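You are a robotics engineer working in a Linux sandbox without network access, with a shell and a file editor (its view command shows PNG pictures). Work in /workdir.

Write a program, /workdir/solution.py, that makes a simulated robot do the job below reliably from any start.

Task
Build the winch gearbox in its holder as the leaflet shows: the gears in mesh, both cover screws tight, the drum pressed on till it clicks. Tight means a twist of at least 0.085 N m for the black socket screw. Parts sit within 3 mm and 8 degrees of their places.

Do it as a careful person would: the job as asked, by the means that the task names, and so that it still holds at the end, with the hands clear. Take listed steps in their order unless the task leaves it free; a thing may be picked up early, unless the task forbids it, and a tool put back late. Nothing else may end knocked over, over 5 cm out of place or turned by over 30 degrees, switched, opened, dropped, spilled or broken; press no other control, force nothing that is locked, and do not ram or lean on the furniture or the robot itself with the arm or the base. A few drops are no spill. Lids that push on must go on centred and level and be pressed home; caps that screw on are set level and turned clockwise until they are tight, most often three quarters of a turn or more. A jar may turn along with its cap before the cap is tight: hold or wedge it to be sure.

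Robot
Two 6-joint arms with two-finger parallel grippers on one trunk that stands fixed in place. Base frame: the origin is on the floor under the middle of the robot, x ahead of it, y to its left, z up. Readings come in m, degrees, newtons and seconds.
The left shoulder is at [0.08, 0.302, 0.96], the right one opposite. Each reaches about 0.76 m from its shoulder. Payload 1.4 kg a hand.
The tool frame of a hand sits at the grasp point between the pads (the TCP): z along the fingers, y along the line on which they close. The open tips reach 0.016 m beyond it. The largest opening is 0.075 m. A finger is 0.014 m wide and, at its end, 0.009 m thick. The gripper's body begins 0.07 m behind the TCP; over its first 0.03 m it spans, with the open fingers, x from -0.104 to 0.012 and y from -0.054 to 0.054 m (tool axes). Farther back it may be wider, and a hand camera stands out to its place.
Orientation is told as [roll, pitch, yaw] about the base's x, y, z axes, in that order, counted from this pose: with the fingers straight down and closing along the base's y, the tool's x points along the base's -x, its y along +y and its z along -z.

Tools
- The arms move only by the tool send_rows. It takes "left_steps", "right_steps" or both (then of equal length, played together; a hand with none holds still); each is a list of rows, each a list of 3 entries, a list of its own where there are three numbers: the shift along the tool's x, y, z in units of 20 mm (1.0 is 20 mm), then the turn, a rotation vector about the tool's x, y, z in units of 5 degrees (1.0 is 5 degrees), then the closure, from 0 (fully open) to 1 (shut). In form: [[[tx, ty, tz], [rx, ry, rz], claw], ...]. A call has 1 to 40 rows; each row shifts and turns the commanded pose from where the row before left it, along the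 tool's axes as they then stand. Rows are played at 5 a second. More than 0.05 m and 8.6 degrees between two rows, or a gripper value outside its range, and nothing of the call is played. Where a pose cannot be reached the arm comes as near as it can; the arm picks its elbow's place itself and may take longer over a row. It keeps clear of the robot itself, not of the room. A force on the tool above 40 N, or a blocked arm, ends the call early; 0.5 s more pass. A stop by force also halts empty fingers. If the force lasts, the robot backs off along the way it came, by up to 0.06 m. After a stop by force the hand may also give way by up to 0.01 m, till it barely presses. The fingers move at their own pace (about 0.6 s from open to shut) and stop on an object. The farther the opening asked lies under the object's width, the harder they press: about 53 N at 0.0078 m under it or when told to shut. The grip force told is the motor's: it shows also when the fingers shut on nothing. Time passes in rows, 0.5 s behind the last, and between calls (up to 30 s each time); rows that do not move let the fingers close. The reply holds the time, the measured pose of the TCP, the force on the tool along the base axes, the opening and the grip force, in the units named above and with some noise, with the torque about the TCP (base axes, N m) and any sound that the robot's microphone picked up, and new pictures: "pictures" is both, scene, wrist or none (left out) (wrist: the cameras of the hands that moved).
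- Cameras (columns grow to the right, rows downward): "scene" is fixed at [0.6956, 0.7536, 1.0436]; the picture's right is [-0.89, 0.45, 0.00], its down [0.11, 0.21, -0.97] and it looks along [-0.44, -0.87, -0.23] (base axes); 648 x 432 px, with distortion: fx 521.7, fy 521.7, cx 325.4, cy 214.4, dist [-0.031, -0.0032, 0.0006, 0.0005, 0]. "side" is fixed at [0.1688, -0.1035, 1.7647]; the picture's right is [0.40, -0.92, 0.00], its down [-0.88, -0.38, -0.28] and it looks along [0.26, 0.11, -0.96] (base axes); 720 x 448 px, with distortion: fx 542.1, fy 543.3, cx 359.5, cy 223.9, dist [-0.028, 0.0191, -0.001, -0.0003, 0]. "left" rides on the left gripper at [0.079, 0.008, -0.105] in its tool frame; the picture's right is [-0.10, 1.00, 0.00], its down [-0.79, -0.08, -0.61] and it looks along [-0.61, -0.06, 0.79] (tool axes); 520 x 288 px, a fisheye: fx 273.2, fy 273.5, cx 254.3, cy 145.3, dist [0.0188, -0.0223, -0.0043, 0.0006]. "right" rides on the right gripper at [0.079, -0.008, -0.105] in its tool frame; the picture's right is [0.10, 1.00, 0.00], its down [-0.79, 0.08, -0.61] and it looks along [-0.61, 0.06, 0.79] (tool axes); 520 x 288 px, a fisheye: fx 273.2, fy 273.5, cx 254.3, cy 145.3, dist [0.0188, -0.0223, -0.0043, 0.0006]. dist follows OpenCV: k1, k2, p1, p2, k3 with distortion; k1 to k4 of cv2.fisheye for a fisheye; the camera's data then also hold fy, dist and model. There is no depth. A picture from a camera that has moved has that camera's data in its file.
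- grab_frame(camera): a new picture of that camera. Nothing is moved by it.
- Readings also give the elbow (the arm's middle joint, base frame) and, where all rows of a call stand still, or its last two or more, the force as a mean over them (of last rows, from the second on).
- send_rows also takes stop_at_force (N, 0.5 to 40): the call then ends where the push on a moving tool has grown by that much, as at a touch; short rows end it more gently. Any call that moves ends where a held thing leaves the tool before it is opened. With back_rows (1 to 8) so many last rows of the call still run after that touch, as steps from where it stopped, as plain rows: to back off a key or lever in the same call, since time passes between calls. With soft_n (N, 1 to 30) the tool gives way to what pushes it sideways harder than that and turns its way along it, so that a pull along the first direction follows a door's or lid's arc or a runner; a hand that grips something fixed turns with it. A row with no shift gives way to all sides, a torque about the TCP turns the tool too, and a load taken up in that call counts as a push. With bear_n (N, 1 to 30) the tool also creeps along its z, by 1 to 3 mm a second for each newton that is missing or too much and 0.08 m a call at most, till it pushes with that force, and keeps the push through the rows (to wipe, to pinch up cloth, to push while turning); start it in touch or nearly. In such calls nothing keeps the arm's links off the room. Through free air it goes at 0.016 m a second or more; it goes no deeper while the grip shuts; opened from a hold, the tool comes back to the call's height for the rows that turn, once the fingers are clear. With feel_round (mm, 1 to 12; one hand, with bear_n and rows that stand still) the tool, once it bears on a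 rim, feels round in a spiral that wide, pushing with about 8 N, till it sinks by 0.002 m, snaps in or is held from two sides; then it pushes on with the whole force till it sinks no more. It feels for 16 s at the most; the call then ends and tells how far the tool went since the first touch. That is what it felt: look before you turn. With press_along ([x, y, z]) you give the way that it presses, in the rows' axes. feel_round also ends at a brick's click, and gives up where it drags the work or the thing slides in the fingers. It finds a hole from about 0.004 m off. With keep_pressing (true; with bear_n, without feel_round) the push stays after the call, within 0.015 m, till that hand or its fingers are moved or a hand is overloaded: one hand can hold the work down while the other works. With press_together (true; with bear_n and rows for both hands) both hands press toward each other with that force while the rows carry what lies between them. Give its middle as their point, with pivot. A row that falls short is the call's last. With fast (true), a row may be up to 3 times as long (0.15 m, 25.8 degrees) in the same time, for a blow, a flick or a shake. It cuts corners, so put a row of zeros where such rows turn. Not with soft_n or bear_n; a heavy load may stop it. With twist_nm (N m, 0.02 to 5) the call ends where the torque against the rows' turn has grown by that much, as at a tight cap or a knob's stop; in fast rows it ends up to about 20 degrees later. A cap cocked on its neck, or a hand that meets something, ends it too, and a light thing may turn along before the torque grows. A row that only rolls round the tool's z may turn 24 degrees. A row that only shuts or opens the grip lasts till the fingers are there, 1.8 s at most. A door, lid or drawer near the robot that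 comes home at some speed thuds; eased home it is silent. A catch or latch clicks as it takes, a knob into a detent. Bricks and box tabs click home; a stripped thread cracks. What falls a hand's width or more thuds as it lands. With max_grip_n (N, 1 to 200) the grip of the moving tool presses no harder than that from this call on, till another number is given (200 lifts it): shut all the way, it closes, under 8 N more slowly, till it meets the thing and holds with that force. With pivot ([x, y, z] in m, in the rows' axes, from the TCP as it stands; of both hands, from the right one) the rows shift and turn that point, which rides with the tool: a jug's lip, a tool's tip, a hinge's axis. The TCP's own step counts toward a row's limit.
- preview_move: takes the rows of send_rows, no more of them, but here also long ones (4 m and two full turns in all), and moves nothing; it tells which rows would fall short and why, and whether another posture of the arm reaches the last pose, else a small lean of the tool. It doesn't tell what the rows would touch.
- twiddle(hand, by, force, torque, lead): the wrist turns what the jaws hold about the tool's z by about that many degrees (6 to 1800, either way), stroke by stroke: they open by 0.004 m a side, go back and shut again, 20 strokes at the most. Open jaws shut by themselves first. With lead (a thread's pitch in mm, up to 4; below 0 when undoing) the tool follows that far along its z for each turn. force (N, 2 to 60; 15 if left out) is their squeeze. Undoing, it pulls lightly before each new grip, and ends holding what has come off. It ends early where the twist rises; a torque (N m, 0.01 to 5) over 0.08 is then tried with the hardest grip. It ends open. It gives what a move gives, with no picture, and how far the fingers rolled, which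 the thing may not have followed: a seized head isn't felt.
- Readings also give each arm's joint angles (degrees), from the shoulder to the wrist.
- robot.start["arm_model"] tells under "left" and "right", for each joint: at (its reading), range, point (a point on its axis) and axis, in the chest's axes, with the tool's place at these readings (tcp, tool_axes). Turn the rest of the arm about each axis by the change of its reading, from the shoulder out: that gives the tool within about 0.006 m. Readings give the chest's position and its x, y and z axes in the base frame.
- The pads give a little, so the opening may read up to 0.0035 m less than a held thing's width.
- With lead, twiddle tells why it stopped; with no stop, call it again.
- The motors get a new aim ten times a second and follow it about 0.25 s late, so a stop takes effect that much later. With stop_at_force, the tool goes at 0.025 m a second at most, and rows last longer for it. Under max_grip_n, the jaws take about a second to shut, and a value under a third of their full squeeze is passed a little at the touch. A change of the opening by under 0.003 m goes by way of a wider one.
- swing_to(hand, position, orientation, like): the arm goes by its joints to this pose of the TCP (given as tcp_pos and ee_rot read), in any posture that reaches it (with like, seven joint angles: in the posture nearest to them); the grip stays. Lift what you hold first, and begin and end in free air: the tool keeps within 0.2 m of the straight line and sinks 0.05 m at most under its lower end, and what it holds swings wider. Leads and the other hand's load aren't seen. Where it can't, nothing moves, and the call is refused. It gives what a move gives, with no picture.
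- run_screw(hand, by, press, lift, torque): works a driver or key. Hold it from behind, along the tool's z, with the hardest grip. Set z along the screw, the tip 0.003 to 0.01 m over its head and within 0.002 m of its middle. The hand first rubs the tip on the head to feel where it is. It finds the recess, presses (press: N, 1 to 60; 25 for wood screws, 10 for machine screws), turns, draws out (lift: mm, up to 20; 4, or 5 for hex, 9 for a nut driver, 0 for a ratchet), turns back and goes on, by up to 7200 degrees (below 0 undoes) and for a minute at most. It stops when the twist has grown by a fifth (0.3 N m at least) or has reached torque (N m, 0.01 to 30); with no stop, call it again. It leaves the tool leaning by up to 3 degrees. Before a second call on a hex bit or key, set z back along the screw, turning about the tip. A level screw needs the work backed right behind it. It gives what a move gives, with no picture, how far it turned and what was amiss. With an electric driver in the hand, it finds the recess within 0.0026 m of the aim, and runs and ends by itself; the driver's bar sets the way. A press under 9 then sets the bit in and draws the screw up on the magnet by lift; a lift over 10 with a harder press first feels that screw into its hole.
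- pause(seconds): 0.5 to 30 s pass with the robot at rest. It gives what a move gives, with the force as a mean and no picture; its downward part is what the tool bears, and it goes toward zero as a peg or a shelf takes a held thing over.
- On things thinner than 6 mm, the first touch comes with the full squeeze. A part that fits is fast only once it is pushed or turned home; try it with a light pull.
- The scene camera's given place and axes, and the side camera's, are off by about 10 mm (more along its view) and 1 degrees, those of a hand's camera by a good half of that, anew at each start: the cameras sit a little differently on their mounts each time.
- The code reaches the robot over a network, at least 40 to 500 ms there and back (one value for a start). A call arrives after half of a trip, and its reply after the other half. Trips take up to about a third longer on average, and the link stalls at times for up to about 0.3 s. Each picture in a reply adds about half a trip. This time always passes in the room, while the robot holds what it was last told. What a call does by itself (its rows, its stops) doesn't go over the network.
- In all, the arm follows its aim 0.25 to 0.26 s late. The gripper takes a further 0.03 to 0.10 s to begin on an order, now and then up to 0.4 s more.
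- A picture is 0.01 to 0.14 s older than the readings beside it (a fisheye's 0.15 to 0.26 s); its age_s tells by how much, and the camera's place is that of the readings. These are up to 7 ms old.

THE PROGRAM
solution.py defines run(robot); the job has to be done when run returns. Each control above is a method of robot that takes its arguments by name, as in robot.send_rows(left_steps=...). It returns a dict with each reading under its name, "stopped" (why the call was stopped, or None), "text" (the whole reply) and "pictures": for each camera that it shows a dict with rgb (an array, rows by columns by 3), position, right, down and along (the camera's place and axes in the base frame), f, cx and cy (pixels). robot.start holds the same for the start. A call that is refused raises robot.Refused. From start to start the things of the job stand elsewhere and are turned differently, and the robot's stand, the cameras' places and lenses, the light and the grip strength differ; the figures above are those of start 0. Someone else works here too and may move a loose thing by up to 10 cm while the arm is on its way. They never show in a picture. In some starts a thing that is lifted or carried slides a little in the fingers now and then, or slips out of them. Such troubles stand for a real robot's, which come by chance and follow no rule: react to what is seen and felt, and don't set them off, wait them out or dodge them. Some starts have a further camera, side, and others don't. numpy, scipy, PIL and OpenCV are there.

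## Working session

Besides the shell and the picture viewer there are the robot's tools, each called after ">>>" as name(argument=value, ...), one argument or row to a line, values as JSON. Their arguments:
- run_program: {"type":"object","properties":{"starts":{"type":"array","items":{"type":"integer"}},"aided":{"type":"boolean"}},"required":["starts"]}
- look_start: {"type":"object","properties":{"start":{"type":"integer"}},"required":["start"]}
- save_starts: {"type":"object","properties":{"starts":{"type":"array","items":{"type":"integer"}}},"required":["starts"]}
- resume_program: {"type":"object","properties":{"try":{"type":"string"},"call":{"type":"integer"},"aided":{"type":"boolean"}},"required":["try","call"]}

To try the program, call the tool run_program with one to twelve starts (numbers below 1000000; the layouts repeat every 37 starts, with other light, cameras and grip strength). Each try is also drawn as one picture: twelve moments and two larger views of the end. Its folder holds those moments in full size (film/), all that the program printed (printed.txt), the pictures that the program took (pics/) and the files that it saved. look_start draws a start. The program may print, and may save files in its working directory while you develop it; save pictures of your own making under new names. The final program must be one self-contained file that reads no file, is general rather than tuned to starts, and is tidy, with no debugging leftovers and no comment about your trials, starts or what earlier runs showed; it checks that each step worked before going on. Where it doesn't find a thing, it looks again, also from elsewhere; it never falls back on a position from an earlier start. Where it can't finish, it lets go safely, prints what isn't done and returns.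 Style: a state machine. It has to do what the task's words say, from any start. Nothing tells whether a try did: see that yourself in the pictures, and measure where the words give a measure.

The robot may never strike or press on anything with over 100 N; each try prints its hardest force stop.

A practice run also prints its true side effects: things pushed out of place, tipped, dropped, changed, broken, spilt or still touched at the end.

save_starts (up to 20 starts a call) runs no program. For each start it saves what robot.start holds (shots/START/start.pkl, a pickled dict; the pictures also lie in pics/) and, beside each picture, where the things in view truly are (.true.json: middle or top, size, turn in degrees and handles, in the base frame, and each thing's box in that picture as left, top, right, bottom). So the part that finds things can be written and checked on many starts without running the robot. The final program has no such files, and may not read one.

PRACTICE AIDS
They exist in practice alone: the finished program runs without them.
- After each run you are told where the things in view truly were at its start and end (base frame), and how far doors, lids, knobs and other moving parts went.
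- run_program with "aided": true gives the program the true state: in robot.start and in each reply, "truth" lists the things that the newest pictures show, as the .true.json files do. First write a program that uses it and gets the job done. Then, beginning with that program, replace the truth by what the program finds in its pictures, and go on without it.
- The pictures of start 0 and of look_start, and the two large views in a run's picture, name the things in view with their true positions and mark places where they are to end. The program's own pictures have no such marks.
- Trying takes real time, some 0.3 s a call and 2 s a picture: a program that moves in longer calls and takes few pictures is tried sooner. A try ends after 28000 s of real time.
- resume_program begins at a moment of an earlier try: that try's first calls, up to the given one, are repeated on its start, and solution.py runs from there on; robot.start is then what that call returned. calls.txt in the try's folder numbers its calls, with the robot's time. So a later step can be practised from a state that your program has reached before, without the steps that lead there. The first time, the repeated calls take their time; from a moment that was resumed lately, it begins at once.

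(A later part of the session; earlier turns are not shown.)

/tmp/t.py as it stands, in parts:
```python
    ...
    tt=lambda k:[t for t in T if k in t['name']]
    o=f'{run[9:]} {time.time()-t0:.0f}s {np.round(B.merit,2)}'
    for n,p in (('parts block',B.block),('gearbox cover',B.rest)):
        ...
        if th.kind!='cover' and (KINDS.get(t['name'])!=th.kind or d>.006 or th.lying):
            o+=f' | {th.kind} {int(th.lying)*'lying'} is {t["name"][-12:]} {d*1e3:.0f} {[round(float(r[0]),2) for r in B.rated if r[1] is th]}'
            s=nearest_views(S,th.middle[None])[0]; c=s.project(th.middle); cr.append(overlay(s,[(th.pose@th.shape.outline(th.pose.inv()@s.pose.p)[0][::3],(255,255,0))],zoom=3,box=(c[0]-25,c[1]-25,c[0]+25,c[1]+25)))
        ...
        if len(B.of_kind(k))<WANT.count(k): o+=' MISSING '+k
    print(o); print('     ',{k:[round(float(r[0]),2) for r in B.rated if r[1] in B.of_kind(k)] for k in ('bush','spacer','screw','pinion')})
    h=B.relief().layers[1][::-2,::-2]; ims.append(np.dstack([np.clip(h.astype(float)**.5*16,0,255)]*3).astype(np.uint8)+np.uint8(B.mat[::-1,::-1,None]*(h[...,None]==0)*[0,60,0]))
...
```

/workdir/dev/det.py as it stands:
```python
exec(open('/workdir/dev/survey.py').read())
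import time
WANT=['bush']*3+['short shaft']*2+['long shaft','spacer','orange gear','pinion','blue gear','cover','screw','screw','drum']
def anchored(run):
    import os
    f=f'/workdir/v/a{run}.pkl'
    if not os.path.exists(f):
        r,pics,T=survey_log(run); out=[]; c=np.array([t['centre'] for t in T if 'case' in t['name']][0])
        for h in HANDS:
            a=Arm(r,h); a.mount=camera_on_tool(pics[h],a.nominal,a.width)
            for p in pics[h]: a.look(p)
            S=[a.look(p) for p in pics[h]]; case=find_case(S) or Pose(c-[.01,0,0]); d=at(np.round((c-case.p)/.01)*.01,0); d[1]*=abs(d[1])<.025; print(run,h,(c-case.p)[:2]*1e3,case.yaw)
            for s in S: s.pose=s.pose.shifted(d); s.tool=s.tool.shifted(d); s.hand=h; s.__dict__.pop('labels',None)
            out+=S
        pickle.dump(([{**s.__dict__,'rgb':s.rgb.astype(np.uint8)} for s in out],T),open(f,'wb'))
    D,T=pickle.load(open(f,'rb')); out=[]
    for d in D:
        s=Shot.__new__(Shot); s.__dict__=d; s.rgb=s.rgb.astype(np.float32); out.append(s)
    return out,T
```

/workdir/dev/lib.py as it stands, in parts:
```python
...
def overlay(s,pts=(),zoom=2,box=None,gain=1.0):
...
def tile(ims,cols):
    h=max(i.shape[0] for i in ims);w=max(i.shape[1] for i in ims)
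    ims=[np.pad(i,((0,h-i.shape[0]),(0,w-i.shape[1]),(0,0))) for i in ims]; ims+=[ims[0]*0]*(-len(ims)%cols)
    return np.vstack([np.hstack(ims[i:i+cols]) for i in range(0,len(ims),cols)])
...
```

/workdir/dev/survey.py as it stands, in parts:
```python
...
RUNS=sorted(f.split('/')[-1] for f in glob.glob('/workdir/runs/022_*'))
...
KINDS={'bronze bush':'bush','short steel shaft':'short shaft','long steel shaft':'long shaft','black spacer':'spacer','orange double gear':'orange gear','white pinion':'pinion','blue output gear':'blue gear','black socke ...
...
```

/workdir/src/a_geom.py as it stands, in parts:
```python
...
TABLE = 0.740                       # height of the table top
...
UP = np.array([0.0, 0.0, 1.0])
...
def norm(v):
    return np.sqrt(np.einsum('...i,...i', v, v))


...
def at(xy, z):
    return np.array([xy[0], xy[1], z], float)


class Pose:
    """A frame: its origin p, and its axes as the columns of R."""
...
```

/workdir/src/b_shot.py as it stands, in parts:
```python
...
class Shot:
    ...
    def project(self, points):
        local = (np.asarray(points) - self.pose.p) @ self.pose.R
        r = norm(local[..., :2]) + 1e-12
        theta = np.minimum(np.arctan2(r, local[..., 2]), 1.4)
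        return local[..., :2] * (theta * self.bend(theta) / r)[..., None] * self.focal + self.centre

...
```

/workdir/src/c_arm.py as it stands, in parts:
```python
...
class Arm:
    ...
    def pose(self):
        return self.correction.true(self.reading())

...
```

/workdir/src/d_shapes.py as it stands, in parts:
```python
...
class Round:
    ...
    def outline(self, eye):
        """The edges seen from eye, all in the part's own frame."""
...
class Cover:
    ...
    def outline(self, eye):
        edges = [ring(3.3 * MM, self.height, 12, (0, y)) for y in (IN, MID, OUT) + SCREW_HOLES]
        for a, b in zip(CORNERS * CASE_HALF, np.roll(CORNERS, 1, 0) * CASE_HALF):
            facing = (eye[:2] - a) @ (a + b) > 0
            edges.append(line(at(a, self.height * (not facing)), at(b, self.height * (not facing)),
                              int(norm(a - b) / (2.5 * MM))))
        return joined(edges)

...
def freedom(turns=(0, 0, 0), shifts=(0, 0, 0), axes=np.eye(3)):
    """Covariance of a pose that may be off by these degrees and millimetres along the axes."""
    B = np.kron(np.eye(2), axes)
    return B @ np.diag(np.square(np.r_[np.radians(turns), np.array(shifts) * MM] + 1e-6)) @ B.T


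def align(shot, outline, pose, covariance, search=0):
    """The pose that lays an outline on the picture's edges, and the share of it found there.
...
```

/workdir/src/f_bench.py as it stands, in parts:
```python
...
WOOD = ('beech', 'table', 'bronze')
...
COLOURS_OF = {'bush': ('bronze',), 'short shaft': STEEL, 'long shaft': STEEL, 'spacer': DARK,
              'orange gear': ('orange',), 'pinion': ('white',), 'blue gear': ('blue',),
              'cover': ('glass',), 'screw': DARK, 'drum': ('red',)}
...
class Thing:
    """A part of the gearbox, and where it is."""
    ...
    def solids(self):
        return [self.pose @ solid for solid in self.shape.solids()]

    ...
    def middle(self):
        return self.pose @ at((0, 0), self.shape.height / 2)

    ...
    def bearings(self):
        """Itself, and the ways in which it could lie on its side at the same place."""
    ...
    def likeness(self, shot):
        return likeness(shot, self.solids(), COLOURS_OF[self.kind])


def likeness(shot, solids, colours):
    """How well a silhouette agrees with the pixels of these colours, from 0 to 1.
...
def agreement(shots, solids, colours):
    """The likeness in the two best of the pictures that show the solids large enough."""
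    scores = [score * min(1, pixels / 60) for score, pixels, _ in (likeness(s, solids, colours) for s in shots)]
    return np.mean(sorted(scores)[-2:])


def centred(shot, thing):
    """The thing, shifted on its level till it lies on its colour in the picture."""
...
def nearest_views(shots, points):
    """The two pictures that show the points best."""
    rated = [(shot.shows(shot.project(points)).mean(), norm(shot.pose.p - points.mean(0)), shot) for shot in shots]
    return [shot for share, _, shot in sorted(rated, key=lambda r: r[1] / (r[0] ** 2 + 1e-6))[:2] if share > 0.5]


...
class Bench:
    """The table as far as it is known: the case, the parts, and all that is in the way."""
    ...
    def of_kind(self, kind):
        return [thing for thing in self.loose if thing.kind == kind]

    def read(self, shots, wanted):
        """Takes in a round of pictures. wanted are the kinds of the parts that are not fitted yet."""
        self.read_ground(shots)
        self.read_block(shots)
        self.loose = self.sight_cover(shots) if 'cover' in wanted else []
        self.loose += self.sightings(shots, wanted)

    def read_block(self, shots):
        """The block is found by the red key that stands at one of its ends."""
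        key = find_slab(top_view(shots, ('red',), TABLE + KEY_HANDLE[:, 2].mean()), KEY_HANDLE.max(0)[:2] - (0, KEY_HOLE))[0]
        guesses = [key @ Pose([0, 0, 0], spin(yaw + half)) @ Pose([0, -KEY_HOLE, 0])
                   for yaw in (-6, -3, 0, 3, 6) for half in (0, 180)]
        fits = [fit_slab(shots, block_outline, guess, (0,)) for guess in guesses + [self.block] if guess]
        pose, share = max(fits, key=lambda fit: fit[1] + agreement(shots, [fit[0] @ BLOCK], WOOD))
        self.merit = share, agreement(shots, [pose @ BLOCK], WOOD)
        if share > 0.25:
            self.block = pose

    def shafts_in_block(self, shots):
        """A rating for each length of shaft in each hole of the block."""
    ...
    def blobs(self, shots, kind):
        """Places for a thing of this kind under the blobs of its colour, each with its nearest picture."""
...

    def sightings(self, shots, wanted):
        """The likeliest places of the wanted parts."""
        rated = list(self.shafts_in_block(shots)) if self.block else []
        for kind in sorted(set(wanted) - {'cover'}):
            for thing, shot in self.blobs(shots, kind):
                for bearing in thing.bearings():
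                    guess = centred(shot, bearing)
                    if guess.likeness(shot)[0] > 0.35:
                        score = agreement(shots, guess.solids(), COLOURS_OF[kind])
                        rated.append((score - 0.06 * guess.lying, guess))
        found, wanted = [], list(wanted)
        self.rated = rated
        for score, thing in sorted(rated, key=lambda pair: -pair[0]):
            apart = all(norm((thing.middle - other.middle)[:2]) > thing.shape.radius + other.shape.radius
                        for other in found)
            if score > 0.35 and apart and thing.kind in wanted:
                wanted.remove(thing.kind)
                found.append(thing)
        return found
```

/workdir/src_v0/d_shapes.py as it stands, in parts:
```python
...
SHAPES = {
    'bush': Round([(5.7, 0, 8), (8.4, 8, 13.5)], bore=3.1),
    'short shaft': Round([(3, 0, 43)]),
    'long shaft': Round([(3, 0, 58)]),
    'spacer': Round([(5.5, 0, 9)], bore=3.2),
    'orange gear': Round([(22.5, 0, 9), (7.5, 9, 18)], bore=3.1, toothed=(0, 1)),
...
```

```bash
cd /workdir && cat ex/common.py ex/common3.py ex/common4.py ex/e16.py dev/survey.py dev/lib.py
```

```text
def setup(robot, hands=('left',), case=(0.33, 0.05)):
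    S = dict(arms={h: Arm(robot, h) for h in hands}, case=None)
    for h, a in S['arms'].items():
        pics = [robot.start['pictures'][h]]; s = SIDE[h]; reads = []
        for p, yaw, tilt in (((case[0]-.06, case[1]+.06*s, .88), -10*s, -10), ((case[0], case[1]+.03*s, .86), -70*s, 10), ((case[0]-.02, case[1], .84), 0, 15)):
            a.move(Pose(p, attitude(yaw, tilt))); pics.append(a.snap())
        a.mount = camera_on_tool(pics, a.nominal, a.width)
        for p in pics[1:]: shot = a.look(p)
        shot = a.look(pics[1])
        c, share = align(shot, case_outline, Pose(at(case, TABLE)), freedom((0, 0, 1), (8, 8, .1)), 2.5)
        L(h, 'mount', dm(a.mount.minus(a.nominal)), 'case', mm(c.p), share)
        a.move(Pose([.28, .3 * s, .93], attitude(0, 0)))
        if S['case'] is None: S['case'] = c; S['off'] = at(c.p[:2] - case, 0)
        else: a.correction.terms[16:18] += np.round((S['case'].p - c.p)[:2] / GRID) * GRID
    return S
def rep(a, note=''):
    L(note, mm(a.pose.p), 'lag', mm(a.reading().p - a.aim.p), 'F', a.force, 'T', a.value('wrist_torque'), 'w', mm(a.width), a.value('gripper_force'))
def txt(r):
    L('   TXT', ' | '.join(l for l in r['text'].split('\n') if not any(k in l for k in ('left_', 'right_', 'chest', 'joints allow')))[:600])
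def where(kind, near):
    T = REC.truth; T = T['things'] if isinstance(T, dict) else T
    c = [t['centre'] for t in T if all(w in t['name'] for w in kind.split())]
    return min(c, key=lambda c: norm(np.array(c[:2]) - near[:2]))[:2] if c else near
def tip_pose(p, R, ahead=None):
    tilt = Pose(p, R).tilt; ahead = np.interp(tilt, (0, 20), (6.5, 4)) * MM if ahead is None else ahead
    back = unit(at(R[:, 0], 0))
    return Pose(p + back * ahead - R @ np.array([7.5, 0, 15.8]) * MM, R)
def up(a, z=.87): return Pose(at(a.pose.p, z), a.pose.R)
def pick(S, a, kind, xy, yaw, tilt, low, z0=TABLE, opening=None, force=None, ahead=None, safe=.87):
    sh = SHAPES[kind]; xy = np.array(xy); R = attitude(yaw, tilt)
    g = lambda part, up: tip_pose(part.p + UP * (low * MM + up), R, ahead)
    a.claw = max(0, 1 - (opening or 2 * sh.radius + .014) / OPENING)
    for _ in range(3):
        part = Pose(at(xy, z0) + S['off'])
        a.move(up(a, safe), Pose(at(g(part, 0).p, safe), R), g(part, .05)); s = a.look()
        now = np.array(where(kind, xy))
        if norm(now - xy) < .003: break
        L('moved to', now); xy = now
    for h in (.02, 0):
        a.move(g(part, h), step=.015); a.trim(g(part, h)); s = a.look()
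        part, share = align(s, sh.outline, part, freedom(shifts=(2, 2, 0)), 2 if h else 1)
        L(kind, 'at', mm(part.p), share, s.located, 'tool off', dm(s.tool.minus(g(part, h))))
    zoomed(s, [(sh.outline, part)], kind, 75)
    a.trim(g(part, 0)); tool = a.pose
    a.set_opening(0, **({'max_grip_n': force} if force else {})); a.send(a.still(3), a.aim); rep(a, 'gripped')
    held = a.pose.inv() @ part; held.p[1] = 0
    a.shift(UP * .03, step=.008)
    return see_held(a, kind, held, 'lifted')
def see_held(a, kind, held, name=''):
    sh = SHAPES[kind]; s = a.look()
    part, share = align(s, sh.outline, s.tool @ held, freedom((.3, 1.5, .3), (1, .3, 1), s.tool.R), 2)
    L('held', name, share, 'moved', dm((s.tool.inv() @ part).minus(held)), 'part', mm(part.p), 'axis', np.round(np.degrees(part.R[:2, 2]), 1), s.located); zoomed(s, [(sh.outline, part)], 'held ' + name, 75)
    return s.tool.inv() @ part
def hover(S, a, kind, held, target, yaw, h=.003, safe=.87):
    tool = Pose([0, 0, 0], held.R.T); R = spin(yaw - tool.yaw)
    g = lambda h: Pose(target + UP * h, R) @ held.inv()
    a.move(up(a, safe), Pose(at(g(0).p, safe), g(0).R), g(h + .008))
    held = see_held(a, kind, held); a.move(g(h), step=.004); a.trim(g(h), .3 * MM); held = see_held(a, kind, held)
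    a.trim(g(h), .25 * MM); rep(a, 'hover'); L('   miss', dm(a.pose.minus(g(h))))
    return held
def lower(a, held, total, step=1.5, fmax=18):
    f0 = a.force
    for k in range(int(total / step)):
        r = a.shift(-UP * step * MM, step=step * MM, settle=2); L('  down', mm((a.pose @ held).p), 'F', (a.force - f0).round(1), *[l for l in r['text'].split('\n') if 'sound' in l or 'heard' in l])
        if a.force[2] - f0[2] > fmax: break
    txt(r)
def seated(S, a, kind, y, z):
    s = a.look(); sh = SHAPES[kind]
    part, share = align(s, sh.outline, Pose(S['case'] @ np.array([0, y, z - TABLE])), freedom((2, 2, 0), (.3, .3, 2.5)), 2)
    L('seated', kind, mm(part.p), np.degrees(part.R[:2, 2]).round(1), share); zoomed(s, [(sh.outline, part)], 'seated', 75)
GRIPS['bush'] = (7.5, 17)
def route(a, held, poses, **k):
    rows = []; aim = a.aim
    for p in poses:
        g = a.correction.read(p @ held.inv()).nudged(a.bias); rows += a.rows(aim, g, .05); aim = g
    return a.send(rows, aim, **k)
def poise(a, held, pose):
    g = pose @ held.inv(); a.move(g.shifted(UP * .002), g, step=.004); a.trim(g, .4 * MM, 3)
    a.bias = a.aim.minus(a.reading())
def sounds(r): return [l for l in r['text'].split('\n') if not any(k in l for k in ('left_', 'right_', 'chest', 't: ', 'joints allow'))]
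def shaft_top(S, s, y):
    kind = 'long shaft' if y == OUT else 'short shaft'; sh = SHAPES[kind]
    p, share = align(s, sh.outline, Pose(S['case'] @ np.array([0, y, .0075])), freedom((1.5, 1.5, 0), (.4, .4, 0)), 2)
    top = p @ np.array([0, 0, sh.height]); L('shaft top', mm(top - S['case'] @ np.array([0, y, 0])), share); zoomed(s, [(sh.outline, p)], 'shaft', 75)
    return top
def see_case(S, s):
    S['case'], sh = align(s, case_outline, S['case'], freedom((0, 0, .5), (.7, .7, 0))); L('case', mm(S['case'].p), sh)
def work_in(S, a, kind, held, entry, R, deep=4.5, twist=14, press=2.7):
    for k in range(4):
        G = lambda z, y=0: Pose(entry + UP * z * MM, spin(y) @ R)
        st = lambda r: L('   ', mm((a.pose @ held).p - entry), np.round(a.force), truth_of(kind, S, entry), *sounds(r))
        poise(a, held, G(1.8))
        st(route(a, held, [G(z) for z in (0, -press / 2, -press)]))
        d = press; firm = 0
        for j in range(5):
            more = np.clip((12 - a.force[2]) / 4, 0, 2.4)
            st(route(a, held, [G(-d - more * min(1, (i + 1) / 3), y * twist) for i, y in enumerate((.5, 1, .5, 0, -.5, -1, -.5, 0))])); d += more
            if (a.pose @ held).p[2] - entry[2] < -3.2 * MM: return True
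            firm += a.force[2] > 7
            if firm == 2: break
        a.shift(UP * .009, step=.003); L('again')
def fit2(S, thing, y, entry, seat, **k):
    kind = thing[0]; P = lambda z: S['case'] @ np.array([0, y, z * MM - TABLE])
    a, held, yaw = pick2(S, thing, P(seat + 1.5 * (kind == 'bush')), **k)
    tool = Pose([0, 0, 0], held.R.T); R = spin(yaw - tool.yaw); g = Pose(P(entry + (6 if entry < 780 else 14)), R) @ held.inv()
    a.move(up(a), Pose(at(g.p, max(.87, g.p[2])), g.R), g); held = see_held(a, kind, held); s = a.look(); see_case(S, s)
    E = shaft_top(S, s, y) if entry > 780 else P(entry)
    S['held'] = (a, held, E, R); checkpoint(S, 'hover ' + kind)
    finish(S, kind, y, seat)
def finish(S, kind, y, seat):
    a, held, E, R = S['held']; P = lambda z: S['case'] @ np.array([0, y, z * MM - TABLE])
    st = lambda n, r: L('  ', n, mm((a.pose @ held).p - P(seat)), a.force, truth_of(kind, S, P(seat)), *sounds(r))
    if not work_in(S, a, kind, held, E, R): raise Trouble('not in')
    r = a.shift((P(seat) - (a.pose @ held).p) * [.5, .5, 1] - UP * .003, step=2 * MM, stop_at_force=7); st('down', r)
    if (a.pose @ held).p[2] > seat * MM + .003:
        a.bias = a.aim.minus(a.reading()); now = (a.pose @ held).p; tw = 20 if kind == 'pinion' else 8
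        st('mesh', route(a, held, [Pose(now - UP * (1 + i / 4) * MM, spin(t * tw) @ R) for i, t in enumerate((.33, .66, 1, .66, .33, 0, -.33, -.66, -1, -.66, -.33, 0))]))
        r = a.shift(-UP * ((a.pose @ held).p[2] - seat * MM + .003), step=1.5 * MM, stop_at_force=7); st('down', r)
    held = see_held(a, kind, held, 'down')
    r = a.set_opening(GRIPS[kind][1] * MM + .006); a.shift(UP * .03, step=.008); seated(S, a, kind, y, seat * MM); st('end', r)
    S['fitted'].append([kind, P(seat)]); checkpoint(S, kind)
STEPS = (('bush', IN, 756, 748), ('bush', MID, 756, 748), ('bush', OUT, 756, 748), ('short shaft', IN, 761.5, 747.5), ('short shaft', MID, 761.5, 747.5), ('long shaft', OUT, 761.5, 747.5), ('spacer', OUT, 805.5, 761.5),
         ('orange gear', MID, 790.5, 761.5), ('pinion', IN, 790.5, 761.5), ('blue gear', OUT, 805.5, 770.5))
def tr(kind, S, p): return truth_of(kind, S, p)
def stage(S, thing, xy):
    kind = thing[0]; p = at(xy, TABLE) + S['off']
    a, held, yaw = pick2(S, thing, p)
    tool = Pose([0, 0, 0], held.R.T); R = spin(yaw - tool.yaw); g = Pose(p, R) @ held.inv()
    a.move(up(a), Pose(at(g.p, .87), g.R), g.shifted(UP * .006)); r = a.shift(-UP * .008, stop_at_force=6); rep(a, 'staged')
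    a.set_opening(GRIPS[kind][1] * MM + .008); a.shift(UP * .03, step=.01); t = [kind, p]; S['loose'].append(t); return t
def onto(S, thing, y, entry, seat, peck=0, **k):
    kind = thing[0]; P = lambda z: S['case'] @ np.array([0, y, z * MM - TABLE])
    a, held, yaw = pick2(S, thing, P(seat), **k)
    tool = Pose([0, 0, 0], held.R.T); R = spin(yaw - tool.yaw); g = Pose(P(entry + 12), R) @ held.inv()
    a.move(up(a), Pose(at(g.p, max(.87, g.p[2])), g.R), g); held = see_held(a, kind, held); s = a.look(); see_case(S, s)
    E = shaft_top(S, s, y); S['held'] = (a, held, E, R); checkpoint(S, 'hover ' + kind); onto2(S, kind, y, seat, peck)
def onto2(S, kind, y, seat, peck):
    a, held, E, R = S['held']; P = lambda z: S['case'] @ np.array([0, y, z * MM - TABLE])
    st = lambda n, r: L('  ', n, mm((a.pose @ held).p - P(seat)), a.force.round(1), tr(kind, S, P(seat)), tr('orange', S, P(seat)), bool(r['stopped']), *[t for t in sounds(r) if 'stopped' not in t])
    poise(a, held, Pose(E + UP * 3 * MM, R))
    for _ in range(4):
        r = a.shift(-UP * ((a.pose @ held).p[2] - seat * MM + .003), step=1.5 * MM, stop_at_force=6); st('down', r)
        if not r['stopped'] or (a.pose @ held).p[2] < seat * MM + .0115: break
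        a.shift(UP * .003); poise(a, held, Pose(at(E, (a.pose @ held).p[2]), R))
    checkpoint(S, 'down ' + kind)
    for k in range(6):
        if (a.pose @ held).p[2] < seat * MM + .003: break
        R = spin(peck) @ R; a.shift(UP * .003); poise(a, held, Pose(P(seat + 11), R))
        r = a.shift(-UP * .014, step=1.5 * MM, stop_at_force=6); st('peck', r)
    held = see_held(a, kind, held, 'down')
    r = a.set_opening(GRIPS[kind][1] * MM + .006); a.shift(UP * .03, step=.008); seated(S, a, kind, y, seat * MM); st('end', r)
    S['fitted'].append([kind, P(seat)]); checkpoint(S, kind)
def home(S, but=None):
    for b in S['arms'].values():
        if b is not but and abs(b.pose.p[1]) < .29: b.move(up(b), Pose([.28, .3 * SIDE[b.hand], .93], attitude(0, 0)))
def say(S, a, held, n, kind, p, r): L('  ', n, mm((a.pose @ held).p - p), a.force.round(1), a.value('wrist_torque'), tr(kind, S, p), *[t[:330] for t in sounds(r)])
def cover(S):
    a = S['arms']['right']; home(S, a); sh = SHAPES['cover']
    part = Pose(np.array([.51, -.115, .750]) + S['off'], spin(-21)); R = attitude(69, 10); g = lambda h: tip_pose(part.p + UP * (h - 3 * MM), R)
    a.claw = 0; a.move(up(a), Pose(at(g(0).p, .87), R), g(.025))
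    for h in (.025, 0):
        a.move(g(h), step=.008); a.trim(g(h), .8 * MM); s = a.look(); part, share = align(s, sh.outline, part, freedom((0, 0, 2), (2, 2, 0)), 2)
        L('cover', mm(part.p), part.yaw, share, dm(s.tool.minus(g(h)))); show(s, [drawn(s, sh.outline, part)], 'cover')
    a.set_opening(0); rep(a, 'gripped'); held = a.pose.inv() @ part; held.p[1] = 0; a.shift(UP * .03, step=.008); held = see_held(a, 'cover', held, 'lifted')
    G = lambda z: S['case'] @ Pose([0, 0, z * MM - TABLE]); g = G(815) @ held.inv()
    a.move(up(a), Pose(at(g.p, .87), g.R), g); held = see_held(a, 'cover', held); s = a.look(); show(s, [drawn(s, sh.outline, s.tool @ held), drawn(s, case_outline, S['case'])], 'hover')
    poise(a, held, G(808.5))
    for k in range(3):
        r = a.shift(-UP * ((a.pose @ held).p[2] - .779), step=1.5 * MM, stop_at_force=7); say(S, a, held, 'down', 'cover', G(782).p, r)
        if (a.pose @ held).p[2] < .7845: break
        a.shift(UP * .003); poise(a, held, G((a.pose @ held).p[2] * 1e3))
    a.set_opening(.066); a.shift(UP * .04, step=.01); s = a.look(); part, share = align(s, sh.outline, G(782), freedom((0, 0, 1), (1, 1, 1)), 2)
    L('cover on', dm(part.minus(G(782))), share, tr('cover', S, part.p)); show(s, [drawn(s, sh.outline, part)], 'on')
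    S['fixed'].append(slab(S['case'], CASE_HALF, .788)); S['cover'] = part
def screw(S, thing, y, how):
    kind = 'screw'; P = lambda z: S['case'] @ np.array([0, y, z * MM - TABLE])
    a, held, yaw = pick2(S, thing, P(779), hands=('left',))
    tool = Pose([0, 0, 0], held.R.T); R = spin(yaw - tool.yaw); g = Pose(P(794), R) @ held.inv()
    a.move(up(a), Pose(at(g.p, .87), g.R), g); held = see_held(a, kind, held); poise(a, held, Pose(P(790.5), R))
    for k in range(3):
        r = a.shift(-UP * ((a.pose @ held).p[2] - .777), step=1.5 * MM, stop_at_force=7); say(S, a, held, 'down', kind, P(778), r)
        if (a.pose @ held).p[2] < .785: break
        a.shift(UP * .004); poise(a, held, Pose(P(790.5), R))
    r = a.set_opening(.018); a.shift(UP * .02, step=.008); say(S, a, held, 'let go', kind, P(778), r); seated(S, a, kind, y, .782)
    T = lambda z, yaw: Pose(P(z + 15.8), attitude(yaw, 0))
    a.move(T(810, -40)); a.look(); a.move(T(792.5, -40), step=.005); a.trim(T(792.5, -40)); s = a.look(); zoomed(s, [(SHAPES[kind].outline, Pose(P(782)))], 'regrip', 75)
    held = a.pose.inv() @ Pose(P(782))
    if how:
        for k in range(3):
            r = REC.twiddle(hand='left', by=720, force=15, torque=.11, lead=1.0); a.reply = r; a.aim = a.reading(); say(S, a, held, 'twiddle', kind, P(778), r); L(r['text'][:500].replace('\n', ' | ')); L(a.pose.yaw, a.width)
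            s = a.look(); zoomed(s, [(SHAPES[kind].outline, Pose(P(778)))], 'twiddled', 75)
            if 'tight' in r['text'] or 'twist' in r['text']: break
    else:
        for k in range(10):
            a.move(T(792.5 - min(3, k * .4), 30), step=.01); a.trim(T(792.5 - min(3, k * .4), 30)); a.set_opening(0); a.shift(-UP * MM); a.bias = a.aim.minus(a.reading()); z = a.pose.p[2] * 1e3 - 15.8
            r = route(a, Pose([0, 0, 0]), [T(z - j * .03, 30 - j * 8) for j in range(1, 16)], twist_nm=.15); say(S, a, held, f'stroke {a.pose.yaw:.0f}', kind, P(778), r); a.set_opening(.018)
            if r['stopped']: break
    a.claw = 1 - .018 / OPENING; a.shift(UP * .03, step=.008); seated(S, a, kind, y, .778); S['fitted'].append([kind, P(778)])
def drum(S):
    kind = 'drum'; P = lambda z: S['case'] @ np.array([0, OUT, z * MM - TABLE]); GRIPS['drum'] = (8, 30)
    a, held, yaw = pick2(S, first(S, kind), P(788), tilts=(0, 5, 10))
    tool = Pose([0, 0, 0], held.R.T); R = spin(yaw - tool.yaw); g = Pose(P(815), R) @ held.inv()
    a.move(up(a), Pose(at(g.p, .87), g.R), g); held = see_held(a, kind, held); poise(a, held, Pose(P(808.5), R))
    r = a.shift(-UP * .022, step=1.5 * MM, stop_at_force=7); say(S, a, held, 'down', kind, P(788), r)
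    for k in range(8):
        r = a.shift(-UP * .0015, step=MM, settle=2); say(S, a, held, 'press', kind, P(788), r)
        if a.force[2] > 32 or 'click' in r['text']: break
    held = see_held(a, kind, held, 'pressed'); a.shift(UP * .004); r = a.set_opening(.04); a.shift(UP * .03, step=.008); say(S, a, held, 'end', kind, P(788), r); seated(S, a, kind, OUT, .789)
def dev_main(robot):
    S = setup(robot, HANDS); world0(S)
    fit2(S, first(S, 'bush'), OUT, 756, 748); fit2(S, first(S, 'long shaft'), OUT, 761.5, 747.5)
    cover(S)
    screw(S, first(S, 'screw'), SCREW_HOLES[0], 1); screw(S, first(S, 'screw'), SCREW_HOLES[1], 0)
    drum(S)
exec(open('/workdir/dev/lib.py').read())
import json
def layout(s):
    out=[]
    for f in glob.glob(f'/workdir/shots/{s%37}/pics/*.true.json'):
        for t in json.load(open(f))['things']:
            if not any(o['name']==t['name'] and o['centre']==t['centre'] for o in out): out.append(t)
    return out
def survey_log(run):
    L=readlog(run); r=Fake(); r.start=L[0][2]; pics={h:[] for h in HANDS}; T=layout(int(run.split('start')[1]))
    for n,k,o in L[1:31]:
        if n=='grab_frame': pics[k['camera']].append(o['pictures'][k['camera']])
        for t in o.get('truth',[]):
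            if not any(u['name']==t['name'] and norm(np.subtract(u['centre'],t['centre']))<.004 for u in T): T.append(t)
    return r,pics,T
RUNS=sorted(f.split('/')[-1] for f in glob.glob('/workdir/runs/022_*'))
def located(run):
    """shots with the grid frame moved onto the truth"""
    import os
    f=f'/workdir/v/{run}.pkl'
    if os.path.exists(f):
        D,T=pickle.load(open(f,'rb')); out=[]
        for d in D:
            s=Shot.__new__(Shot); s.__dict__=d; s.rgb=s.rgb.astype(np.float32); out.append(s)
        return out,T
    r,pics,T=survey_log(run); out=[]; c=np.array([t['centre'] for t in T if 'case' in t['name']][0])
    for h in HANDS:
        a=Arm(r,h); a.mount=camera_on_tool(pics[h],a.nominal,a.width)
        for p in pics[h]: a.look(p)
        S=[a.look(p) for p in pics[h]]
        best=max(((align(s,case_outline,Pose(at(c,TABLE)),freedom((0,0,.5),(9,9,.1)),2.6)) for s in S[:2] if s.located),key=lambda x:x[1])
        d=at(np.round((c-best[0].p)/.01)*.01,0); print(run,h,(c-best[0].p)[:2]*1e3,round(best[1],2))
        for s in S: s.pose=s.pose.shifted(d); s.tool=s.tool.shifted(d); s.hand=h
        out+=S
    pickle.dump(([{**s.__dict__,'rgb':s.rgb.astype(np.uint8)} for s in out],T),open(f,'wb'))
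    return out,T
KINDS={'bronze bush':'bush','short steel shaft':'short shaft','long steel shaft':'long shaft','black spacer':'spacer','orange double gear':'orange gear','white pinion':'pinion','blue output gear':'blue gear','black socket screw':'screw','red winch drum':'drum'}
def boxpts(c,size,yaw): return Pose(c,spin(yaw))@(np.array([[x,y,z] for x in(-.5,.5) for y in(-.5,.5) for z in(-.5,.5)])*size)
PAL=np.array([(0,110,60),(215,190,150),(170,120,40),(120,190,230),(255,255,255),(120,120,120),(0,0,0),(255,240,0),(255,120,0),(255,0,0),(0,0,255),(170,60,220)],np.uint8)
_loc=located
def located(run):
    S,T=_loc(run)
    for s in S: s.mat_colour=np.array([62.,104,92])
    return S,T
import glob,pickle,sys
_src=''.join(open(f).read() for f in sorted(glob.glob('/workdir/src/*.py')))
exec(compile(_src,'src','exec'))
np.set_printoptions(precision=4,suppress=True,linewidth=200)
def sv(f,im): cv2.imwrite(f,np.clip(im,0,255).astype(np.uint8)[...,::-1] if im.ndim==3 else im)
class Fake: pass
def replay(*fs):
    """shots of experiment logs"""
    arms=None; out=[]
    for f in fs:
        L=pickle.load(open(f,'rb'))
        if arms is None:
            r=Fake(); r.start=L[0][2]; arms={h:Arm(r,h) for h in HANDS}
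            for h in HANDS:
                pics=[];w=.075
                for n,k,o in L:
                    w=o.get(h+'_gripper_width',w)
                    if h in o.get('pictures',{}) and w>.074: pics.append(o['pictures'][h])
                arms[h].mount=camera_on_tool(pics[:4],arms[h].nominal,.0751)
        for i,(n,k,o) in enumerate(L):
            for h in HANDS:
                if h+'_tcp_pos' in o: arms[h].reply=o
                if h in o.get('pictures',{}):
                    a=arms[h]; pr=a.correction.true(camera_pose(o['pictures'][h])@a.nominal.inv())
                    s=a.look(o['pictures'][h]); s.hand=h; s.err=s.tool.minus(pr); s.name=f'{f[5:8]}:{i}'; out.append(s)
    return arms,out
def overlay(s,pts=(),zoom=2,box=None,gain=1.0):
    im=np.clip((s.rgb/255)**(0.75)*255*gain,0,255)
    if box is None: box=(0,0,520,288)
    x0,y0,x1,y1=[int(v) for v in box]
    im=cv2.warpAffine(im,np.array([[zoom,0,-x0*zoom],[0,zoom,-y0*zoom]],float),(int((x1-x0)*zoom),int((y1-y0)*zoom)),flags=cv2.INTER_CUBIC)
    im=np.ascontiguousarray(np.clip(im,0,255).astype(np.uint8))
    for P,col in pts:
        P=np.asarray(P); uv=s.project(P) if P.shape[-1]==3 else P
        for q in (uv.reshape(-1,2)-[x0,y0])*zoom: cv2.circle(im,(int(round(q[0])),int(round(q[1]))),1,col,-1)
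    return im
def tile(ims,cols):
    h=max(i.shape[0] for i in ims);w=max(i.shape[1] for i in ims)
    ims=[np.pad(i,((0,h-i.shape[0]),(0,w-i.shape[1]),(0,0))) for i in ims]; ims+=[ims[0]*0]*(-len(ims)%cols)
    return np.vstack([np.hstack(ims[i:i+cols]) for i in range(0,len(ims),cols)])
def load_shots(f):
    out=[]
    for d in pickle.load(open(f,'rb')):
        s=Shot.__new__(Shot); s.__dict__=d; out.append(s)
    return out
def ortho(s,c,half,z,res=0.2e-3,gain=1.):
    """picture laid on the level z, x up, y left"""
    xs=c[0]+np.arange(half[0],-half[0],-res); ys=c[1]+np.arange(half[1],-half[1],-res)
    P=np.stack(np.broadcast_arrays(xs[:,None],ys[None],z),-1)
    return np.clip((np.clip(sample(s.rgb,s.project(P)),0,255)/255)**.75*255*gain,0,255).astype(np.uint8)
def readlog(run):
    f=open(f'/workdir/runs/{run}/log.pkl','rb'); L=[]
    while True:
        try: L.append(pickle.load(f))
        except EOFError: return L
def text(o): return ' | '.join(l for l in o['text'].split('\n') if not any(k in l for k in ('left_','right_','chest')))
```

View /workdir/start0/pics/000_side.png

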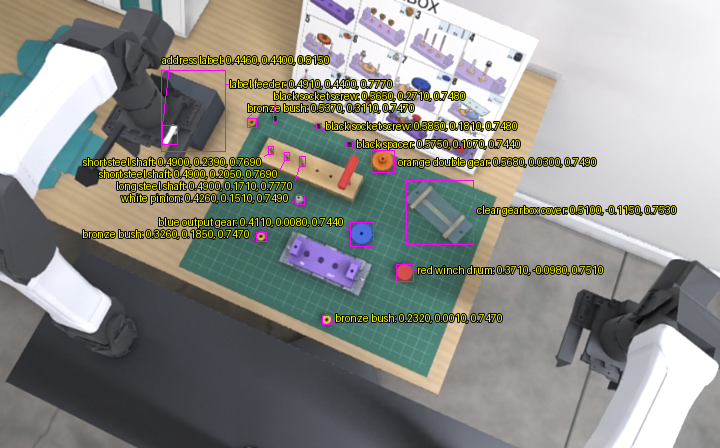

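View /tmp/a.png

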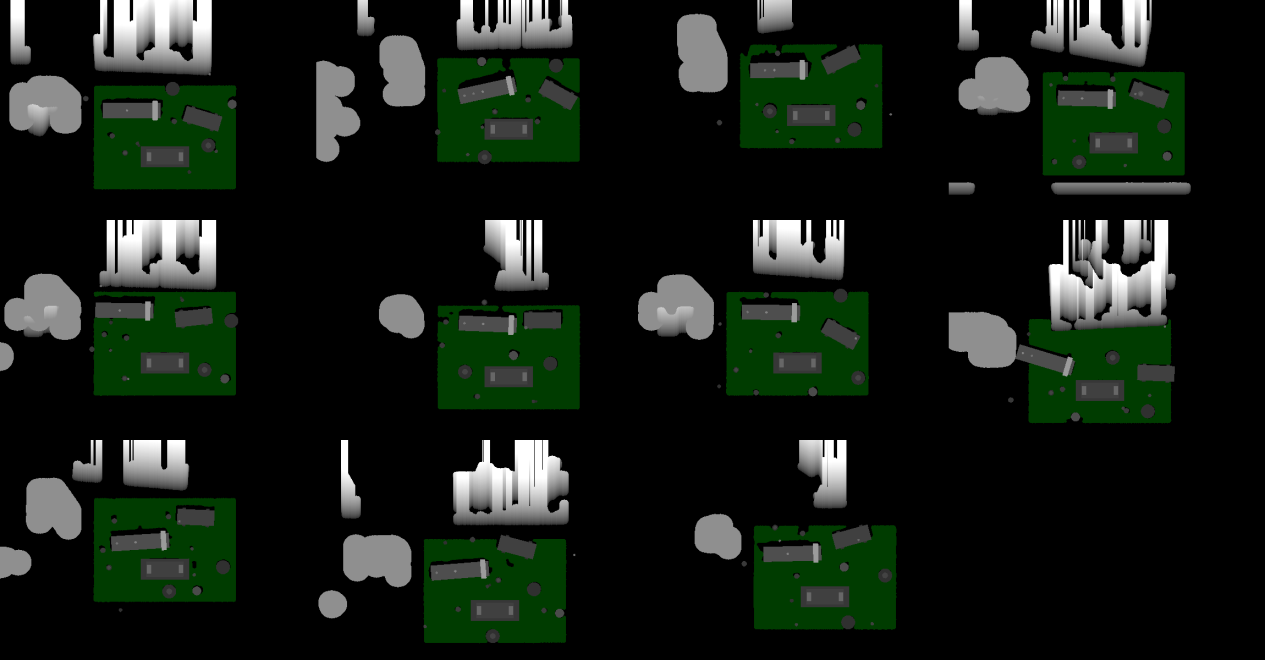

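```bash
cd /workdir && cat > /tmp/t2.py <<'EOF'
exec(open('/workdir/dev/det.py').read())
cr=[]
for run in [r for r in RUNS if '25' not in r]:
    S,T=anchored(run)
    for t in T:
        k=KINDS.get(t['name'])
        if k not in ('spacer','screw'): continue
        z=TABLE if t['centre'][2]<.755 else .756
        p=at(t['centre'],z); V=nearest_views(S,p[None]+UP*.005)
        if not V: continue
        o=f'{run[9:]} {k:6s} {t["centre"][2]:.3f} d={norm(V[0].pose.p-p):.2f}'
        for kind in ('spacer','screw'):
            best={}
            for b in Thing(kind,Pose(p)).bearings():
                gs=[centred(s,b) for s in V]
                sc=[np.mean([likeness(s,g.solids(),c)[0] for s,g in zip(V,gs)]) for c in (('black',),DARK)]+[np.mean([align(s,g.shape.outline,g.pose,freedom(shifts=(1,1,0)))[1] for s,g in zip(V,gs)])]
                best[b.lying]=np.maximum(best.get(b.lying,0),sc)
            for v in best.values(): o+=f' | {np.round(v,2)}'
        print(o); s=V[0]; c=s.project(p+UP*.005); cr.append(overlay(s,[],zoom=3,box=(c[0]-16,c[1]-16,c[0]+16,c[1]+16)))
sv('/tmp/b.png',tile(cr,12))
EOF
python3 /tmp/t2.py
```

```text
13 spacer 0.744 d=0.28 | [0.44 0.68 0.68] | [0.55 0.79 0.48] | [0.34 0.54 0.47]
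13 screw  0.748 d=0.26 | [0.32 0.57 0.41] | [0.45 0.77 0.68] | [0.27 0.47 0.47]
13 screw  0.744 d=0.26 | [0.43 0.53 0.35] | [0.48 0.58 0.38] | [0.56 0.65 0.52]
17 spacer 0.744 d=0.29 | [0.47 0.59 0.68] | [0.52 0.65 0.44] | [0.55 0.67 0.5 ]
17 screw  0.748 d=0.25 | [0.45 0.57 0.62] | [0.62 0.73 0.63] | [0.34 0.44 0.45]
17 screw  0.748 d=0.27 | [0.49 0.57 0.35] | [0.57 0.61 0.42] | [0.6  0.64 0.53]
18 spacer 0.744 d=0.27 | [0.49 0.65 0.77] | [0.6  0.81 0.37] | [0.44 0.59 0.54]
18 screw  0.748 d=0.31 | [0.44 0.44 0.45] | [0.51 0.52 0.73] | [0.61 0.61 0.52]
18 screw  0.748 d=0.26 | [0.59 0.65 0.45] | [0.72 0.73 0.74] | [0.66 0.68 0.5 ]
21 spacer 0.744 d=0.28 | [0.43 0.57 0.41] | [0.53 0.65 0.33] | [0.39 0.47 0.39]
21 screw  0.748 d=0.26 | [0.2  0.35 0.34] | [0.28 0.5  0.58] | [0.18 0.28 0.29]
21 screw  0.748 d=0.32 | [0.45 0.46 0.38] | [0.52 0.53 0.6 ] | [0.56 0.57 0.38]
23 spacer 0.744 d=0.27 | [0.51 0.66 0.68] | [0.61 0.77 0.41] | [0.49 0.63 0.65]
23 screw  0.748 d=0.32 | [0.42 0.42 0.35] | [0.43 0.43 0.57] | [0.61 0.61 0.33]
23 screw  0.744 d=0.26 | [0.75 0.76 0.34] | [0.72 0.73 0.42] | [0.81 0.81 0.74]
27 spacer 0.744 d=0.28 | [0.41 0.65 0.59] | [0.64 0.92 0.29] | [0.32 0.49 0.44]
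27 screw  0.764 d=0.25 | [0.75 0.93 0.33] | [0.88 0.99 0.62] | [0.69 0.85 0.43]
27 screw  0.748 d=0.27 | [0.25 0.44 0.53] | [0.39 0.68 0.62] | [0.2  0.34 0.41]
30 spacer 0.744 d=0.27 | [0.46 0.56 0.61] | [0.53 0.61 0.38] | [0.5  0.62 0.53]
30 screw  0.748 d=0.26 | [0.2  0.32 0.39] | [0.3  0.49 0.73] | [0.19 0.3  0.37]
30 screw  0.748 d=0.26 | [0.33 0.35 0.33] | [0.41 0.45 0.59] | [0.31 0.33 0.35]
35 spacer 0.744 d=0.26 | [0.27 0.51 0.74] | [0.35 0.69 0.53] | [0.22 0.41 0.39]
35 screw  0.748 d=0.27 | [0.36 0.62 0.46] | [0.41 0.71 0.53] | [0.38 0.58 0.51]
35 screw  0.748 d=0.28 | [0.25 0.4  0.54] | [0.37 0.58 0.64] | [0.2  0.33 0.46]
4 spacer 0.744 d=0.27 | [0.43 0.54 0.56] | [0.49 0.61 0.31] | [0.52 0.62 0.5 ]
4 screw  0.748 d=0.28 | [0.43 0.52 0.5 ] | [0.63 0.72 0.59] | [0.44 0.51 0.49]
4 screw  0.748 d=0.27 | [0.14 0.31 0.26] | [0.21 0.44 0.56] | [0.14 0.28 0.33]
7 spacer 0.744 d=0.26 | [0.59 0.76 0.81] | [0.75 0.86 0.41] | [0.62 0.67 0.49]
7 screw  0.748 d=0.26 | [0.33 0.6  0.47] | [0.45 0.73 0.74] | [0.31 0.56 0.42]
7 screw  0.748 d=0.25 | [0.64 0.66 0.5 ] | [0.74 0.74 0.62] | [0.62 0.64 0.45]
9 spacer 0.744 d=0.25 | [0.48 0.74 0.85] | [0.68 0.94 0.47] | [0.35 0.51 0.44]
9 screw  0.748 d=0.27 | [0.41 0.58 0.61] | [0.6  0.8  0.71] | [0.29 0.42 0.46]
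9 screw  0.748 d=0.27 | [0.24 0.59 0.61] | [0.33 0.81 0.68] | [0.18 0.42 0.39]
```

```bash
cd /workdir && python3 - <<'EOF'
import re
p='src/f_bench.py'; s=open(p).read()
old=s[s.index("    def sightings(self, shots, wanted):"):]
new='''    def sightings(self, shots, wanted):
        """The likeliest places of the wanted parts."""
        rated = list(self.shafts_in_block(shots)) if self.block else []
        for kind in sorted(set(wanted) - {'cover', 'short shaft', 'long shaft'}):
            for thing, shot in self.blobs(shots, kind):
                for bearing in thing.bearings():
                    guess = centred(shot, bearing)
                    if guess.likeness(shot)[0] < 0.35:
                        continue
                    colour = agreement(shots, guess.solids(), COLOURS_OF[kind])
                    edges = [align(view, guess.shape.outline, centred(view, guess).pose, freedom(shifts=(1, 1, 0)))[1]
                             for view in nearest_views(shots, guess.middle[None])]
                    if colour > 0.3 and edges:
                        rated.append((np.mean(edges) + 0.3 * colour - 0.05 * guess.lying, guess))
        found, wanted = [], list(wanted)
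        for score, thing in sorted(rated, key=lambda pair: -pair[0]):
            apart = all(norm((thing.middle - other.middle)[:2]) > thing.shape.radius + other.shape.radius
                        for other in found)
            if score > 0.35 and apart and thing.kind in wanted:
                wanted.remove(thing.kind)
                found.append(thing)
                thing.score = score
        return found
'''
s=s.replace(old,new).replace("        self.merit = share, agreement(shots, [pose @ BLOCK], WOOD)\n","")
open(p,'w').write(s)
t=open('/tmp/t.py').read()
t=t.replace(" {np.round(B.merit,2)}","").replace("{[round(float(r[0]),2) for r in B.rated if r[1] is th]}","{th.score:.2f}").replace("[round(float(r[0]),2) for r in B.rated if r[1] in B.of_kind(k)]","[round(float(r.score),2) for r in B.of_kind(k)]")
open('dev/t_det.py','w').write(t)
EOF
python3 dev/t_det.py
```

```text
13 20s block [0.2 0.1] -0.1 cover [ 0.1 -0.4] 0.4 | screw lying is socket screw 1 0.75 MISSING short shaft
      {'bush': [0.99, 0.95, 0.94], 'spacer': [0.87], 'screw': [0.93, 0.75], 'pinion': [0.87]}
17 21s block [0.3 0.1] 0.3 cover [-0.3 -0.2] -0.0 | screw lying is socket screw 3 0.65
      {'bush': [0.97, 0.93, 0.65], 'spacer': [0.86], 'screw': [0.85, 0.65], 'pinion': [0.84]}
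18 18s block [-0.2 -1. ] -0.0 cover [0.1 0.3] 0.6 MISSING short shaft
      {'bush': [0.95, 0.91, 0.59], 'spacer': [0.95], 'screw': [0.99, 0.91], 'pinion': [0.68]}
21 17s block [ 0.3 -0.3] -0.3 cover [-0.1  0.4] -0.0 MISSING short shaft
      {'bush': [0.88, 0.69, 0.68], 'spacer': [0.63], 'screw': [0.73, 0.71], 'pinion': [0.57]}
23 18s block [ 0.6 -0.3] -0.1 cover [-0.4  0.2] 0.4 | screw lying is socket screw 1 0.86 MISSING short shaft
      {'bush': [0.98, 0.88, 0.58], 'spacer': [0.92], 'screw': [0.86, 0.71], 'pinion': [0.81]}
27 18s block [0.3 0.1] -0.2 cover [-1.1 -0.6] -1.9 MISSING short shaft
      {'bush': [1.01, 0.99, 0.71], 'spacer': [0.8], 'screw': [1.01, 0.81], 'pinion': [0.72]}
30 15s block [-0.1 -0.7] 0.1 cover [-0.2  0.1] -0.3 MISSING short shaft
      {'bush': [0.95, 0.86, 0.84], 'spacer': [0.81], 'screw': [0.87, 0.79], 'pinion': [0.8]}
35 17s block [0.3 0.9] 0.2 cover [0.  0.4] -0.5 | long shaft  is  steel shaft 1 0.87 MISSING short shaft
      {'bush': [0.96, 0.94, 0.9], 'spacer': [0.89], 'screw': [0.82, 0.76], 'pinion': [0.84]}
4 21s block [ 0.  -0.1] -0.3 cover [0.4 0. ] 0.4 MISSING short shaft
      {'bush': [0.91, 0.81, 0.81], 'spacer': [0.77], 'screw': [0.81, 0.67], 'pinion': [0.73]}
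7 32s block [0.1 0.5] -0.4 cover [-0.3 -0.8] 0.1 MISSING short shaft
      {'bush': [0.95, 0.89, 0.64], 'spacer': [1.04], 'screw': [0.95, 0.88], 'pinion': [0.79]}
9 23s block [0.5 0.6] -0.5 cover [ 0.4 -0. ] 0.4 MISSING short shaft
      {'bush': [0.98, 0.98, 0.66], 'spacer': [1.09], 'screw': [0.93, 0.92], 'pinion': [0.77]}
```

View /workdir/start0/pics/000_scene.png

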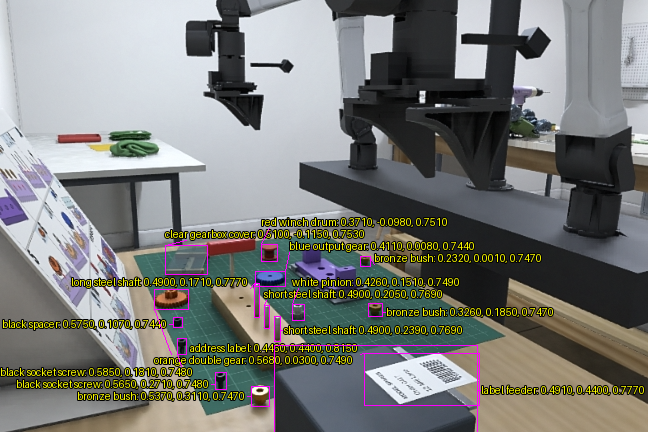

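```bash
cd /workdir && cat > /tmp/t2.py <<'EOF'
exec(open('/workdir/dev/det.py').read())
cr=[]
for run in [r for r in RUNS if '25' not in r]:
    S,T=anchored(run); B=Bench(); B.read_block(S); o=run[9:]
    for y in BLOCK_HOLES:
        p=B.block@at((0,y),HOLE_FLOOR); k=[t['name'][:1] for t in T if 'shaft' in t['name'] and norm((p-t['centre'])[:2])<.006]
        V=nearest_views(S,p[None]+UP*.04); o+=f' |{k[0] if k else "-"}'
        for kind in ('short shaft','long shaft'):
            sh=SHAPES[kind]
            def outl(eye):
                P,Tn=sh.outline(eye); m=P[:,2]>.018; return P[m],Tn[m]
            o+=f' {np.mean([align(s,outl,Pose(p),freedom((1,1,0),(1,1,0)),1.5)[1] for s in V]):.2f}'
            o+=f'/{agreement(S,[Pose(p)@box((.0026,)*2,.016,sh.height)],STEEL):.2f}'
    print(o); c=B.block@at((0,.04),.04); s=nearest_views(S,c[None])[0]; c=s.project(c); cr.append(overlay(s,[],zoom=2.5,box=(c[0]-60,c[1]-45,c[0]+60,c[1]+45)))
sv('/tmp/b.png',tile(cr,4))
EOF
python3 /tmp/t2.py
```

```text
13 |s 0.69/0.07 0.57/0.06 |s 0.74/0.04 0.63/0.02 |l 0.79/0.00 0.82/0.09 |- 0.20/0.00 0.19/0.00 |- 0.20/0.00 0.22/0.00
17 |s 0.82/0.20 0.63/0.10 |s 0.83/0.15 0.67/0.07 |l 0.68/0.10 0.81/0.35 |- 0.23/0.00 0.24/0.01 |- 0.20/0.00 0.32/0.00
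18 |s 0.69/0.02 0.48/0.01 |s 0.75/0.13 0.60/0.08 |l 0.79/0.05 0.82/0.19 |- 0.27/0.00 0.24/0.00 |- 0.35/0.01 0.30/0.01
21 |s 0.73/0.13 0.56/0.08 |s 0.75/0.07 0.56/0.07 |l 0.73/0.01 0.73/0.17 |- 0.21/0.00 0.17/0.00 |- 0.16/0.00 0.21/0.00
23 |s 0.81/0.05 0.54/0.03 |s 0.81/0.04 0.58/0.02 |l 0.75/0.02 0.84/0.10 |- 0.21/0.00 0.28/0.00 |- 0.23/0.00 0.25/0.02
27 |s 0.71/0.15 0.59/0.08 |s 0.69/0.06 0.52/0.04 |l 0.83/0.00 0.76/0.12 |- 0.16/0.00 0.20/0.00 |- 0.20/0.00 0.22/0.00
30 |s 0.82/0.18 0.60/0.12 |s 0.76/0.08 0.67/0.04 |l 0.75/0.03 0.78/0.21 |- 0.22/0.00 0.26/0.00 |- 0.25/0.00 0.26/0.00
35 |s 0.71/0.26 0.59/0.33 |s 0.73/0.10 0.55/0.15 |l 0.73/0.00 0.74/0.06 |- 0.25/0.00 0.26/0.00 |- 0.25/0.05 0.25/0.02
4 |s 0.79/0.22 0.64/0.10 |s 0.76/0.05 0.63/0.03 |l 0.74/0.04 0.77/0.25 |- 0.16/0.00 0.17/0.00 |- 0.20/0.00 0.23/0.00
7 |s 0.78/0.09 0.76/0.08 |s 0.62/0.07 0.58/0.03 |l 0.78/0.06 0.74/0.20 |- 0.14/0.00 0.19/0.00 |- 0.18/0.00 0.20/0.00
9 |s 0.49/0.08 0.44/0.04 |s 0.72/0.04 0.58/0.02 |l 0.67/0.01 0.72/0.16 |- 0.21/0.00 0.25/0.00 |- 0.23/0.00 0.17/0.00
```

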